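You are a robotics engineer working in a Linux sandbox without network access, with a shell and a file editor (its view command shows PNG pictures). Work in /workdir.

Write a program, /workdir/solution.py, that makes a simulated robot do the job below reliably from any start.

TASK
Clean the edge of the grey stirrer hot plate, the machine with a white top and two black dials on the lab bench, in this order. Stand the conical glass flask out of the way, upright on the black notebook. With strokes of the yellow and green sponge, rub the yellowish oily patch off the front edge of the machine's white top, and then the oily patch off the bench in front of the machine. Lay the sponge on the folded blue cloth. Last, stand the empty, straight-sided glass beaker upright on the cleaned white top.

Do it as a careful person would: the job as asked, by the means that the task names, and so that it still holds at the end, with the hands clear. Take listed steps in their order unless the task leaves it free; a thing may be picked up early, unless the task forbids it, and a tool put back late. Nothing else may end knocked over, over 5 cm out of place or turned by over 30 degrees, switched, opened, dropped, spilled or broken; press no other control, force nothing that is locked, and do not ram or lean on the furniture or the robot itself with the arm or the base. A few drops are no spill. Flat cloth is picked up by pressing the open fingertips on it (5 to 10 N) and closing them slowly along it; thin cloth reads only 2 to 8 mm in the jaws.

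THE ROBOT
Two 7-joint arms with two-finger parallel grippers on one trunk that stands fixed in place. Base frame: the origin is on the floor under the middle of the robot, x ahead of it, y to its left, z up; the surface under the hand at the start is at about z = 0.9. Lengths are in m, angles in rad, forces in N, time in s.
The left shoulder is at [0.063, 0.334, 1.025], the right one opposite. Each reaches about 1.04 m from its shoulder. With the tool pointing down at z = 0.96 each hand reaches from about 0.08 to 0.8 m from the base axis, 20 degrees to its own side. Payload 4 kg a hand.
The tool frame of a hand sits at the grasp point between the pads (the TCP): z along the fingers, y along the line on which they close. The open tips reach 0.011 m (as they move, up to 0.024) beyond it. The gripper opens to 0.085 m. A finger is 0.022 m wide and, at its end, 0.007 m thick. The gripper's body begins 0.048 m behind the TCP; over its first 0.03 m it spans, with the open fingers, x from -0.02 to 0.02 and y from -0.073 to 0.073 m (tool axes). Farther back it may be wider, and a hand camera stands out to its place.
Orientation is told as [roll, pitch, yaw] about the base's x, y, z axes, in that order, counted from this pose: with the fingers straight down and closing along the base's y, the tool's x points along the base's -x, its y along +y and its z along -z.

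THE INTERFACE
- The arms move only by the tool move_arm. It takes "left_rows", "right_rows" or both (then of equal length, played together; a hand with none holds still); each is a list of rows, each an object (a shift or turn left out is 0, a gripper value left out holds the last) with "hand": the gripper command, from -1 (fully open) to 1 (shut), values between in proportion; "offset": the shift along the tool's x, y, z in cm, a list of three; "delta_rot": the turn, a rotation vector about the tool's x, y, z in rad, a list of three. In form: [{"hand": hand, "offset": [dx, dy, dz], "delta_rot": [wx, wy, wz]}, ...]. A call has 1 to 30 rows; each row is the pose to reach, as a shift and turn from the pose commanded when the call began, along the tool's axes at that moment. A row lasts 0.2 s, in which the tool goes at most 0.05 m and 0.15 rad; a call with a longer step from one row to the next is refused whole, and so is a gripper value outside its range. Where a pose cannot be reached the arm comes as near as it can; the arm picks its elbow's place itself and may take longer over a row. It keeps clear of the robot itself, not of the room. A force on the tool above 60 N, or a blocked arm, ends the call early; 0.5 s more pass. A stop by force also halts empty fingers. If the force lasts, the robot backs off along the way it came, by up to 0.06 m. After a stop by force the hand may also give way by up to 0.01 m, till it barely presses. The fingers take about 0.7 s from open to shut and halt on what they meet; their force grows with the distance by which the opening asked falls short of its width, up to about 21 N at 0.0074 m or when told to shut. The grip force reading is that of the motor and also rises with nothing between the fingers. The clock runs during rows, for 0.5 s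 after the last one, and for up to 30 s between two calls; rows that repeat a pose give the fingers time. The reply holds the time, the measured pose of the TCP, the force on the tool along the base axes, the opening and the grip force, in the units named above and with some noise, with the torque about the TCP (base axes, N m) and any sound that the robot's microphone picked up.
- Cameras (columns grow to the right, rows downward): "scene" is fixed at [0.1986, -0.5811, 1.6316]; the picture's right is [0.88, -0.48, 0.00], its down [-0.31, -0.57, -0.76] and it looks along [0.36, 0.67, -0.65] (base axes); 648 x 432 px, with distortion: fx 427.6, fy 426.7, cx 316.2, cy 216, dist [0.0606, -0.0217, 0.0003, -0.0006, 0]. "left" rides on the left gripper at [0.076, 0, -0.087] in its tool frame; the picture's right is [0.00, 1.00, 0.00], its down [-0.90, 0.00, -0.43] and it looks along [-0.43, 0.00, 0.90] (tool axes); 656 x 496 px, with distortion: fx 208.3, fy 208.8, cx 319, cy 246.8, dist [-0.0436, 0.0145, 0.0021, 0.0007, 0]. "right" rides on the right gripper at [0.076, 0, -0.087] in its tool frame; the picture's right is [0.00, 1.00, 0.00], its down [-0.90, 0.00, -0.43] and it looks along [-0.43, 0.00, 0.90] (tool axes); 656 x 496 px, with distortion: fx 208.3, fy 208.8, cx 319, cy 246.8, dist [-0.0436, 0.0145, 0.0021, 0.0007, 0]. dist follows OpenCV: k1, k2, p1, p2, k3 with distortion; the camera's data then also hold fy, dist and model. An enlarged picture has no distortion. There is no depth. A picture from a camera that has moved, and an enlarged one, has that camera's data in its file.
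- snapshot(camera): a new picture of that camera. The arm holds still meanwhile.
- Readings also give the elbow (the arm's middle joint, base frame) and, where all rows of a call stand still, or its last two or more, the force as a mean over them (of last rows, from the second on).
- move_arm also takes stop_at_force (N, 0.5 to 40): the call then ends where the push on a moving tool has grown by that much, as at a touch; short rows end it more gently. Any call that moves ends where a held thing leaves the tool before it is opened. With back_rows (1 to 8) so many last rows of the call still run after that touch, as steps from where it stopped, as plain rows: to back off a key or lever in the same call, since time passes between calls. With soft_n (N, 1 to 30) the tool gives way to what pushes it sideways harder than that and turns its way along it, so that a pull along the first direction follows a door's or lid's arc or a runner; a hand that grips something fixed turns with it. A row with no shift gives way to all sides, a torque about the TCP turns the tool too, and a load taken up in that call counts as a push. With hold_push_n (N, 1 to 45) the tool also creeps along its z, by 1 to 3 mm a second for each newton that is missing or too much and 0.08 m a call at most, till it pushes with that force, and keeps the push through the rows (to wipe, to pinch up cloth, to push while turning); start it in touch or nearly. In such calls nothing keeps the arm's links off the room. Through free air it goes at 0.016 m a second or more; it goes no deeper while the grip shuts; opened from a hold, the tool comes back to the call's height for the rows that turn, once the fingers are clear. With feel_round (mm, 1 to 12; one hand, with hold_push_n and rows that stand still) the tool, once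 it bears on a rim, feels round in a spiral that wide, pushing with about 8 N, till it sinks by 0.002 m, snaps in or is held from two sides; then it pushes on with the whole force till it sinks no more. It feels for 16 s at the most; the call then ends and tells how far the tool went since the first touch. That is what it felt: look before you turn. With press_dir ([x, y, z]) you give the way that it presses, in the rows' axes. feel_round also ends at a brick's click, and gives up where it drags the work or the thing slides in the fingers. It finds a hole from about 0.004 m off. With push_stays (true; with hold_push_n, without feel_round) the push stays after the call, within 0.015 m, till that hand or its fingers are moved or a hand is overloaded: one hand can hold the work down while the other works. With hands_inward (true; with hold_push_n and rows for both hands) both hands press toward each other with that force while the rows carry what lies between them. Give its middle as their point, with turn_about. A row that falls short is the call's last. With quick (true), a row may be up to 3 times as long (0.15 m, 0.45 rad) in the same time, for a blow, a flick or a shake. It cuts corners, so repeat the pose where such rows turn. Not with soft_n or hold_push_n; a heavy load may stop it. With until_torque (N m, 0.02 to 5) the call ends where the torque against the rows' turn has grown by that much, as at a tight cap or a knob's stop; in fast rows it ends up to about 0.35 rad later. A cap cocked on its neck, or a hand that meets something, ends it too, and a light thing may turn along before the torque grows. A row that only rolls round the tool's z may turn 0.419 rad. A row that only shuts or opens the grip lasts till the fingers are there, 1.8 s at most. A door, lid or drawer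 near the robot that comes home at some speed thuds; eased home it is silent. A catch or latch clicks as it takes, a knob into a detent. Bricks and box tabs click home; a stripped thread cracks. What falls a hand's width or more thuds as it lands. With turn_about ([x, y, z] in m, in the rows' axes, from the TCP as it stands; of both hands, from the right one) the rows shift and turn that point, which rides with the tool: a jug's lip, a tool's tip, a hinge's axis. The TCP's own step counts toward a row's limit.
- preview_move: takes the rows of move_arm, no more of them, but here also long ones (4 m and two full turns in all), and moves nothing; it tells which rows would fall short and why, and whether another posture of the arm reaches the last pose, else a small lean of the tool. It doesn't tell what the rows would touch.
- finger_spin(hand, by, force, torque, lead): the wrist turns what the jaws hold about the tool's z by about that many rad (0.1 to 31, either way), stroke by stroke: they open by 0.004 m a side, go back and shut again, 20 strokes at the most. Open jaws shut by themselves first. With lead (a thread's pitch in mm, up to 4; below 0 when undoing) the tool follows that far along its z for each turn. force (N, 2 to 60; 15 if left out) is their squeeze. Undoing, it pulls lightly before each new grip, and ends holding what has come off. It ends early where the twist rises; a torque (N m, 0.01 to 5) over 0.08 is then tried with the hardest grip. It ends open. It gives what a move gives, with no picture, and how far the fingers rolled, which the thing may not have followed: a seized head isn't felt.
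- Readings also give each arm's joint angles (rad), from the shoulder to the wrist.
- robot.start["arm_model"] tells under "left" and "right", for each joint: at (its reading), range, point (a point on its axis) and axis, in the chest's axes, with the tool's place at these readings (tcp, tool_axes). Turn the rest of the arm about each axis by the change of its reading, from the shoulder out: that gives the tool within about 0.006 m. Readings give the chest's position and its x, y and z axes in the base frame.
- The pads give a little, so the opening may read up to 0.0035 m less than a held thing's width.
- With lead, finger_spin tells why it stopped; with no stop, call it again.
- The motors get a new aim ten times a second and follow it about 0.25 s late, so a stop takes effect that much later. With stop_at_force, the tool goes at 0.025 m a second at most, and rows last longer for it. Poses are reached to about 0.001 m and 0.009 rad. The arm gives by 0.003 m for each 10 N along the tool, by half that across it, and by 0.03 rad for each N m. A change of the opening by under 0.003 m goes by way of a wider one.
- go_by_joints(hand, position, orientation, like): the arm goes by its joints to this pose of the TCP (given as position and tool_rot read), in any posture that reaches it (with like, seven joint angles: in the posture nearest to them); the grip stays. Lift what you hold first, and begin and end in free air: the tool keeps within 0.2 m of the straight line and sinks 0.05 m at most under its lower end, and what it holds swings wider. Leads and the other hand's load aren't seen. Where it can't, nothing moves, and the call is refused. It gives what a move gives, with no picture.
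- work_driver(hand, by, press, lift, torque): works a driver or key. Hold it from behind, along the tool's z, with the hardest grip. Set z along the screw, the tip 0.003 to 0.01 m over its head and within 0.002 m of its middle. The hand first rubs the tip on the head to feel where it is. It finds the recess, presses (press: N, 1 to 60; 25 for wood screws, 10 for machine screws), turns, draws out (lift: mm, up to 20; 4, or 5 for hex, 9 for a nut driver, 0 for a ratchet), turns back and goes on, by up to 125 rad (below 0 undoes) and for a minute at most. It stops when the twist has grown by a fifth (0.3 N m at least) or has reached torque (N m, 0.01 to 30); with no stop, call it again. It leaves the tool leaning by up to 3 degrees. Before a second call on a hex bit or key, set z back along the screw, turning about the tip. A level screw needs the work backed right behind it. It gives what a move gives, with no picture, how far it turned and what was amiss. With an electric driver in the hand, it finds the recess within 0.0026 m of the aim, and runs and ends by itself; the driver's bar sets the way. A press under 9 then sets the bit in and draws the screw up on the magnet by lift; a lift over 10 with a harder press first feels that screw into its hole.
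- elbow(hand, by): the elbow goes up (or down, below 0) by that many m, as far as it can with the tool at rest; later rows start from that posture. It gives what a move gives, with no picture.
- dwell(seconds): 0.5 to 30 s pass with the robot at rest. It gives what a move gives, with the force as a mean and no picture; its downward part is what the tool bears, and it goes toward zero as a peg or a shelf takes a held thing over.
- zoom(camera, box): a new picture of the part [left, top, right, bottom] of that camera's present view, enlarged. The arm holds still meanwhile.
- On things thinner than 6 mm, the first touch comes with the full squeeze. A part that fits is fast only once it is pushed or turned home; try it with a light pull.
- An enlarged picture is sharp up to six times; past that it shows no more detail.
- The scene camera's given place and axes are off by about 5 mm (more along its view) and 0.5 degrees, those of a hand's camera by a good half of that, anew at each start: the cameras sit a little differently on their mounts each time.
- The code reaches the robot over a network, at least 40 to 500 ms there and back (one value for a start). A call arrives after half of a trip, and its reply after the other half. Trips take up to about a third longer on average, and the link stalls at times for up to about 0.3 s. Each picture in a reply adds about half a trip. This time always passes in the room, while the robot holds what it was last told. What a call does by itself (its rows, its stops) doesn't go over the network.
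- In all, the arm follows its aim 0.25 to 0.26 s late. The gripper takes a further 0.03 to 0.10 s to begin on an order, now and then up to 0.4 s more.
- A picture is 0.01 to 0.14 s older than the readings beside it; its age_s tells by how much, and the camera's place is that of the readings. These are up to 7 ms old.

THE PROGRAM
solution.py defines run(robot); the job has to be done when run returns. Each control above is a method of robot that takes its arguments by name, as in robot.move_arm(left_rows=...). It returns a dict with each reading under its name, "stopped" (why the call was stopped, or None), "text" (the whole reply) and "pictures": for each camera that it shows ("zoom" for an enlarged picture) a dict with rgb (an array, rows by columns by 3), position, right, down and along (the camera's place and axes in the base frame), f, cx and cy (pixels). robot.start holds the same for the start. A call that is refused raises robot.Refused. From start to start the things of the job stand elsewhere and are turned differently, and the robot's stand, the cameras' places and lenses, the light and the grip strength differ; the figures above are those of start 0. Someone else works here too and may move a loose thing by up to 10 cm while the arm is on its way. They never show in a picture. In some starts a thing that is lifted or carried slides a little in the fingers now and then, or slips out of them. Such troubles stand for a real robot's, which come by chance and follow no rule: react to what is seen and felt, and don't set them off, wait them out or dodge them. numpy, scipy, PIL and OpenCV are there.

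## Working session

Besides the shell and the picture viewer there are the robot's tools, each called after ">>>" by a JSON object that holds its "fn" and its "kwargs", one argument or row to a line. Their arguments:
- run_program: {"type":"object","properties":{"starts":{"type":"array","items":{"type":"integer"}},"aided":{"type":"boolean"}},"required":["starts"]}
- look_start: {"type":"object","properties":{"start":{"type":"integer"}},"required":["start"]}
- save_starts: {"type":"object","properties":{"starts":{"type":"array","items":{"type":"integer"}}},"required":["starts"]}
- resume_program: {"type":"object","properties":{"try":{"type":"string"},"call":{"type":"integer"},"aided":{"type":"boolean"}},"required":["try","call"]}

Start 0 reads:
clock: 0.0
left_position: [0.3156, 0.2046, 1.2009]
left_tool_rot: [0.0, 0.0, 0.0]
left_ft_force: [-0.5, -0.5, -0.9]
left_torque: [0.0, -0.01, 0.04]
left_grip_width: 0.0854
left_grasp_force: 0.1
left_joint angles: [0.62, -0.059, 0.154, 1.419, 0.01, 1.78, 2.677]
left_elbow: [0.04, 0.3474, 1.4473]
right_position: [0.3722, -0.0549, 1.201]
right_tool_rot: [0.0, 0.0, 0.001]
right_ft_force: [-0.4, -0.4, -0.4]
right_torque: [0.02, -0.04, 0.02]
right_grip_width: 0.0852
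right_grasp_force: 0.0
right_joint angles: [0.719, 0.269, 0.002, 1.044, 0.0, 1.829, 2.424]
right_elbow: [0.1484, -0.2607, 1.429]
chest position: [-0.0, -0.0, 1.0248]
chest axes: [[1.0, 0.0004, 0.0], [-0.0004, 1.0, 0.0], [0.0, 0.0, 1.0]]
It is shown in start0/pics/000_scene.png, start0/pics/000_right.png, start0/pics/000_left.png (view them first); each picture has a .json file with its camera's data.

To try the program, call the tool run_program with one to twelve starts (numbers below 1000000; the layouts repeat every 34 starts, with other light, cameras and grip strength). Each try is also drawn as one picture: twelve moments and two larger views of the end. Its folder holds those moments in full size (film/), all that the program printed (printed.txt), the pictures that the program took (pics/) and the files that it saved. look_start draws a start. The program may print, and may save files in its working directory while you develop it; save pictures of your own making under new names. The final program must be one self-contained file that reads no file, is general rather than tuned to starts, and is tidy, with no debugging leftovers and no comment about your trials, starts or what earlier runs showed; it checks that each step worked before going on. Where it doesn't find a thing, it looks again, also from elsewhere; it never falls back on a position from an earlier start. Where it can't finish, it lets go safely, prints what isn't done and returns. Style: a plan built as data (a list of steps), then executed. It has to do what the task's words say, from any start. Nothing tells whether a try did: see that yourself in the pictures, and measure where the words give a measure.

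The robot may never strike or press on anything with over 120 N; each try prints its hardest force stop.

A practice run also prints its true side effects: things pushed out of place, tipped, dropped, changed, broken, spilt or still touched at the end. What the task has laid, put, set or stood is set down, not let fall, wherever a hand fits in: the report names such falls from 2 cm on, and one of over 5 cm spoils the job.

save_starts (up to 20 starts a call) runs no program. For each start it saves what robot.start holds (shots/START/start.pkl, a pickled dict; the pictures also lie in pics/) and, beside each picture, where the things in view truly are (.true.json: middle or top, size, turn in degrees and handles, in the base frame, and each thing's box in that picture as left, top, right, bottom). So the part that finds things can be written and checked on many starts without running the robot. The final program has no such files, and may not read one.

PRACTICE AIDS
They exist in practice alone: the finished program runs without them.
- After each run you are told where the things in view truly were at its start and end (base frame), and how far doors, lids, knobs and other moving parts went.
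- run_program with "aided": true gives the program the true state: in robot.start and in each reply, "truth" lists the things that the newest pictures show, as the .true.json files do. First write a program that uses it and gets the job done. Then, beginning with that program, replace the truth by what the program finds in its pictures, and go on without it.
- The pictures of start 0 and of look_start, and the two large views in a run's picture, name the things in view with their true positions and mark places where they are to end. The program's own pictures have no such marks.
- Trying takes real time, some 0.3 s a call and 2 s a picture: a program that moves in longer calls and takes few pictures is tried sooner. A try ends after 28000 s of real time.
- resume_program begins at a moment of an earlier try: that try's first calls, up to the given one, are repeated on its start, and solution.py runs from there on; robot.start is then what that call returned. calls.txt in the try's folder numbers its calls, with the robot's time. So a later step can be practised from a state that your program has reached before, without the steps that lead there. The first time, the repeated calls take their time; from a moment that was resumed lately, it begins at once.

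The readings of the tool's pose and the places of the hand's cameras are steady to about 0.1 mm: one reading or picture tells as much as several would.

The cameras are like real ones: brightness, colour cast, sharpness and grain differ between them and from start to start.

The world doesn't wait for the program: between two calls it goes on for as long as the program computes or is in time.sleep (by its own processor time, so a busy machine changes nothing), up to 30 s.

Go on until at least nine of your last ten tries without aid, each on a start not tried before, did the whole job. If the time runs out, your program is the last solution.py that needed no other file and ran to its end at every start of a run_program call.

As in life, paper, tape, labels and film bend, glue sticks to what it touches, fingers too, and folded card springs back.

```bash
cd /workdir; ls -laR . | head -50; cat start0/pics/*.json; nproc; free -g; python3 -c "import cv2, scipy, numpy; print(cv2.__version__, scipy.__version__, numpy.__version__)"; pip list 2>/dev/null
```

```text
.:
total 16
drwxr-xr-x  4 agent agent 4096 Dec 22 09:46 .
drwxr-xr-x 22 root  root  4096 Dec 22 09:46 ..
drwxr-xr-x  2 agent agent 4096 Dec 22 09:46 pics
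drwxr-xr-x  3 agent agent 4096 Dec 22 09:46 start0

./pics:
total 8
drwxr-xr-x 2 agent agent 4096 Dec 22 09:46 .
drwxr-xr-x 4 agent agent 4096 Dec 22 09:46 ..

./start0:
total 12
drwxr-xr-x 3 agent agent 4096 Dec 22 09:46 .
drwxr-xr-x 4 agent agent 4096 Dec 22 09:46 ..
drwxr-xr-x 2 agent agent 4096 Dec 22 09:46 pics

./start0/pics:
total 1168
drwxr-xr-x 2 agent agent   4096 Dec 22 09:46 .
drwxr-xr-x 3 agent agent   4096 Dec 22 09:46 ..
-rw-r--r-- 1 agent agent    270 Jan  1  1970 000_left.json
-rw-r--r-- 1 agent agent 388815 Jan  1  1970 000_left.png
-rw-r--r-- 1 agent agent    274 Jan  1  1970 000_right.json
-rw-r--r-- 1 agent agent 408068 Jan  1  1970 000_right.png
-rw-r--r-- 1 agent agent    277 Jan  1  1970 000_scene.json
-rw-r--r-- 1 agent agent 373883 Jan  1  1970 000_scene.png
{"position": [0.2388, 0.2045, 1.288], "right": [0.0008, 1.0, 0.0019], "down": [0.9023, -0.0015, 0.431], "along": [0.431, 0.0014, -0.9023], "f": 208.3, "cx": 319.0, "cy": 246.8, "fy": 208.8, "dist": [-0.0436, 0.0145, 0.0021, 0.0007, 0], "model": "radial", "age_s": 0.043}{"position": [0.2967, -0.0547, 1.2886], "right": [0.0005, 1.0, 0.0017], "down": [0.9025, -0.0011, 0.4307], "along": [0.4307, 0.0013, -0.9025], "f": 208.3, "cx": 319.0, "cy": 246.8, "fy": 208.8, "dist": [-0.0436, 0.0145, 0.0021, 0.0007, 0], "model": "radial", "age_s": 0.044}{"position": [0.1986, -0.5811, 1.6316], "right": [0.8793, -0.4762, 0.0], "down": [-0.3104, -0.5731, -0.7584], "along": [0.3612, 0.6669, -0.6518], "f": 427.6, "cx": 316.2, "cy": 216.0, "fy": 426.7, "dist": [0.0606, -0.0217, 0.0003, -0.0006, 0], "model": "radial", "age_s": 0.07}2
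               total        used        free      shared  buff/cache   available
Mem:               3           0           3           0           0           3
Swap:              0           0           0
4.12.0 1.16.1 2.3.5
```

View /workdir/start0/pics/000_scene.png

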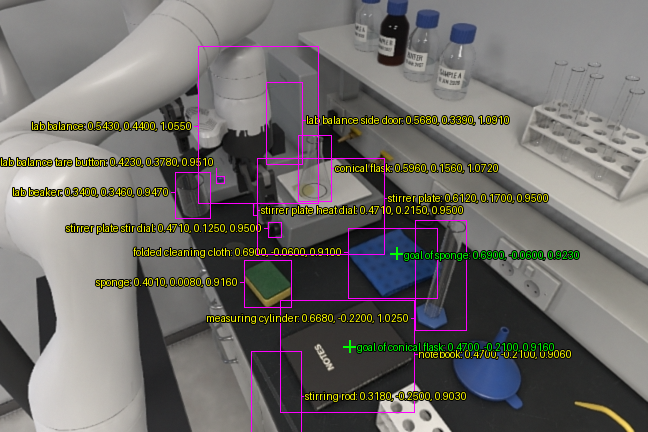

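View /workdir/start0/pics/000_right.png

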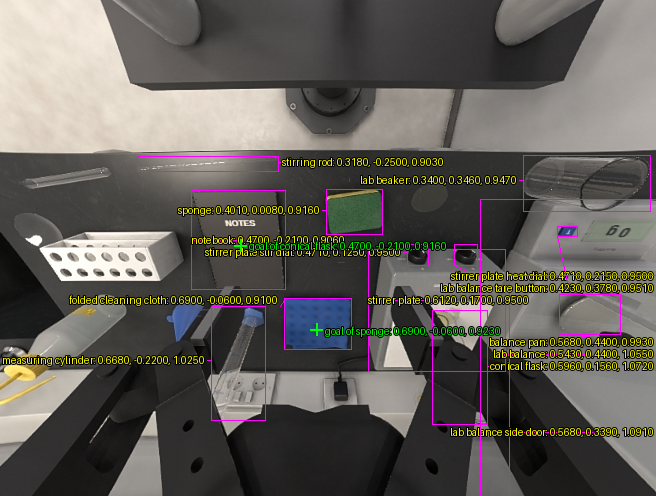

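View /workdir/start0/pics/000_left.png

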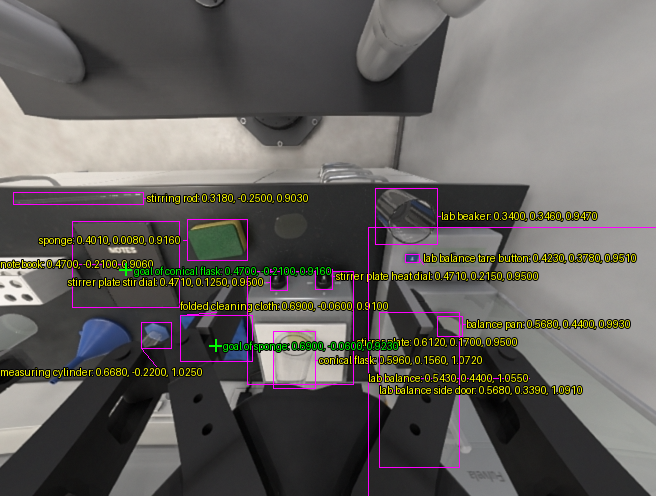

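>>> {"fn": "save_starts", "kwargs": {
  "starts": [0,1,2,3,4,5,6,7,8,9,10,11,12,13,14,15,16,17,18,19]
}}

```text
shots/0: start.pkl, pics/000_scene.true.json, pics/000_right.true.json, pics/000_left.true.json
shots/1: start.pkl, pics/000_scene.true.json, pics/000_right.true.json, pics/000_left.true.json
shots/2: start.pkl, pics/000_scene.true.json, pics/000_right.true.json, pics/000_left.true.json
shots/3: start.pkl, pics/000_scene.true.json, pics/000_right.true.json, pics/000_left.true.json
shots/4: start.pkl, pics/000_scene.true.json, pics/000_right.true.json, pics/000_left.true.json
shots/5: start.pkl, pics/000_scene.true.json, pics/000_right.true.json, pics/000_left.true.json
shots/6: start.pkl, pics/000_scene.true.json, pics/000_right.true.json, pics/000_left.true.json
shots/7: start.pkl, pics/000_scene.true.json, pics/000_right.true.json, pics/000_left.true.json
shots/8: start.pkl, pics/000_scene.true.json, pics/000_right.true.json, pics/000_left.true.json
shots/9: start.pkl, pics/000_scene.true.json, pics/000_right.true.json, pics/000_left.true.json
shots/10: start.pkl, pics/000_scene.true.json, pics/000_right.true.json, pics/000_left.true.json
shots/11: start.pkl, pics/000_scene.true.json, pics/000_right.true.json, pics/000_left.true.json
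shots/12: start.pkl, pics/000_scene.true.json, pics/000_right.true.json, pics/000_left.true.json
shots/13: start.pkl, pics/000_scene.true.json, pics/000_right.true.json, pics/000_left.true.json
shots/14: start.pkl, pics/000_scene.true.json, pics/000_right.true.json, pics/000_left.true.json
shots/15: start.pkl, pics/000_scene.true.json, pics/000_right.true.json, pics/000_left.true.json
shots/16: start.pkl, pics/000_scene.true.json, pics/000_right.true.json, pics/000_left.true.json
shots/17: start.pkl, pics/000_scene.true.json, pics/000_right.true.json, pics/000_left.true.json
shots/18: start.pkl, pics/000_scene.true.json, pics/000_right.true.json, pics/000_left.true.json
shots/19: start.pkl, pics/000_scene.true.json, pics/000_right.true.json, pics/000_left.true.json
```

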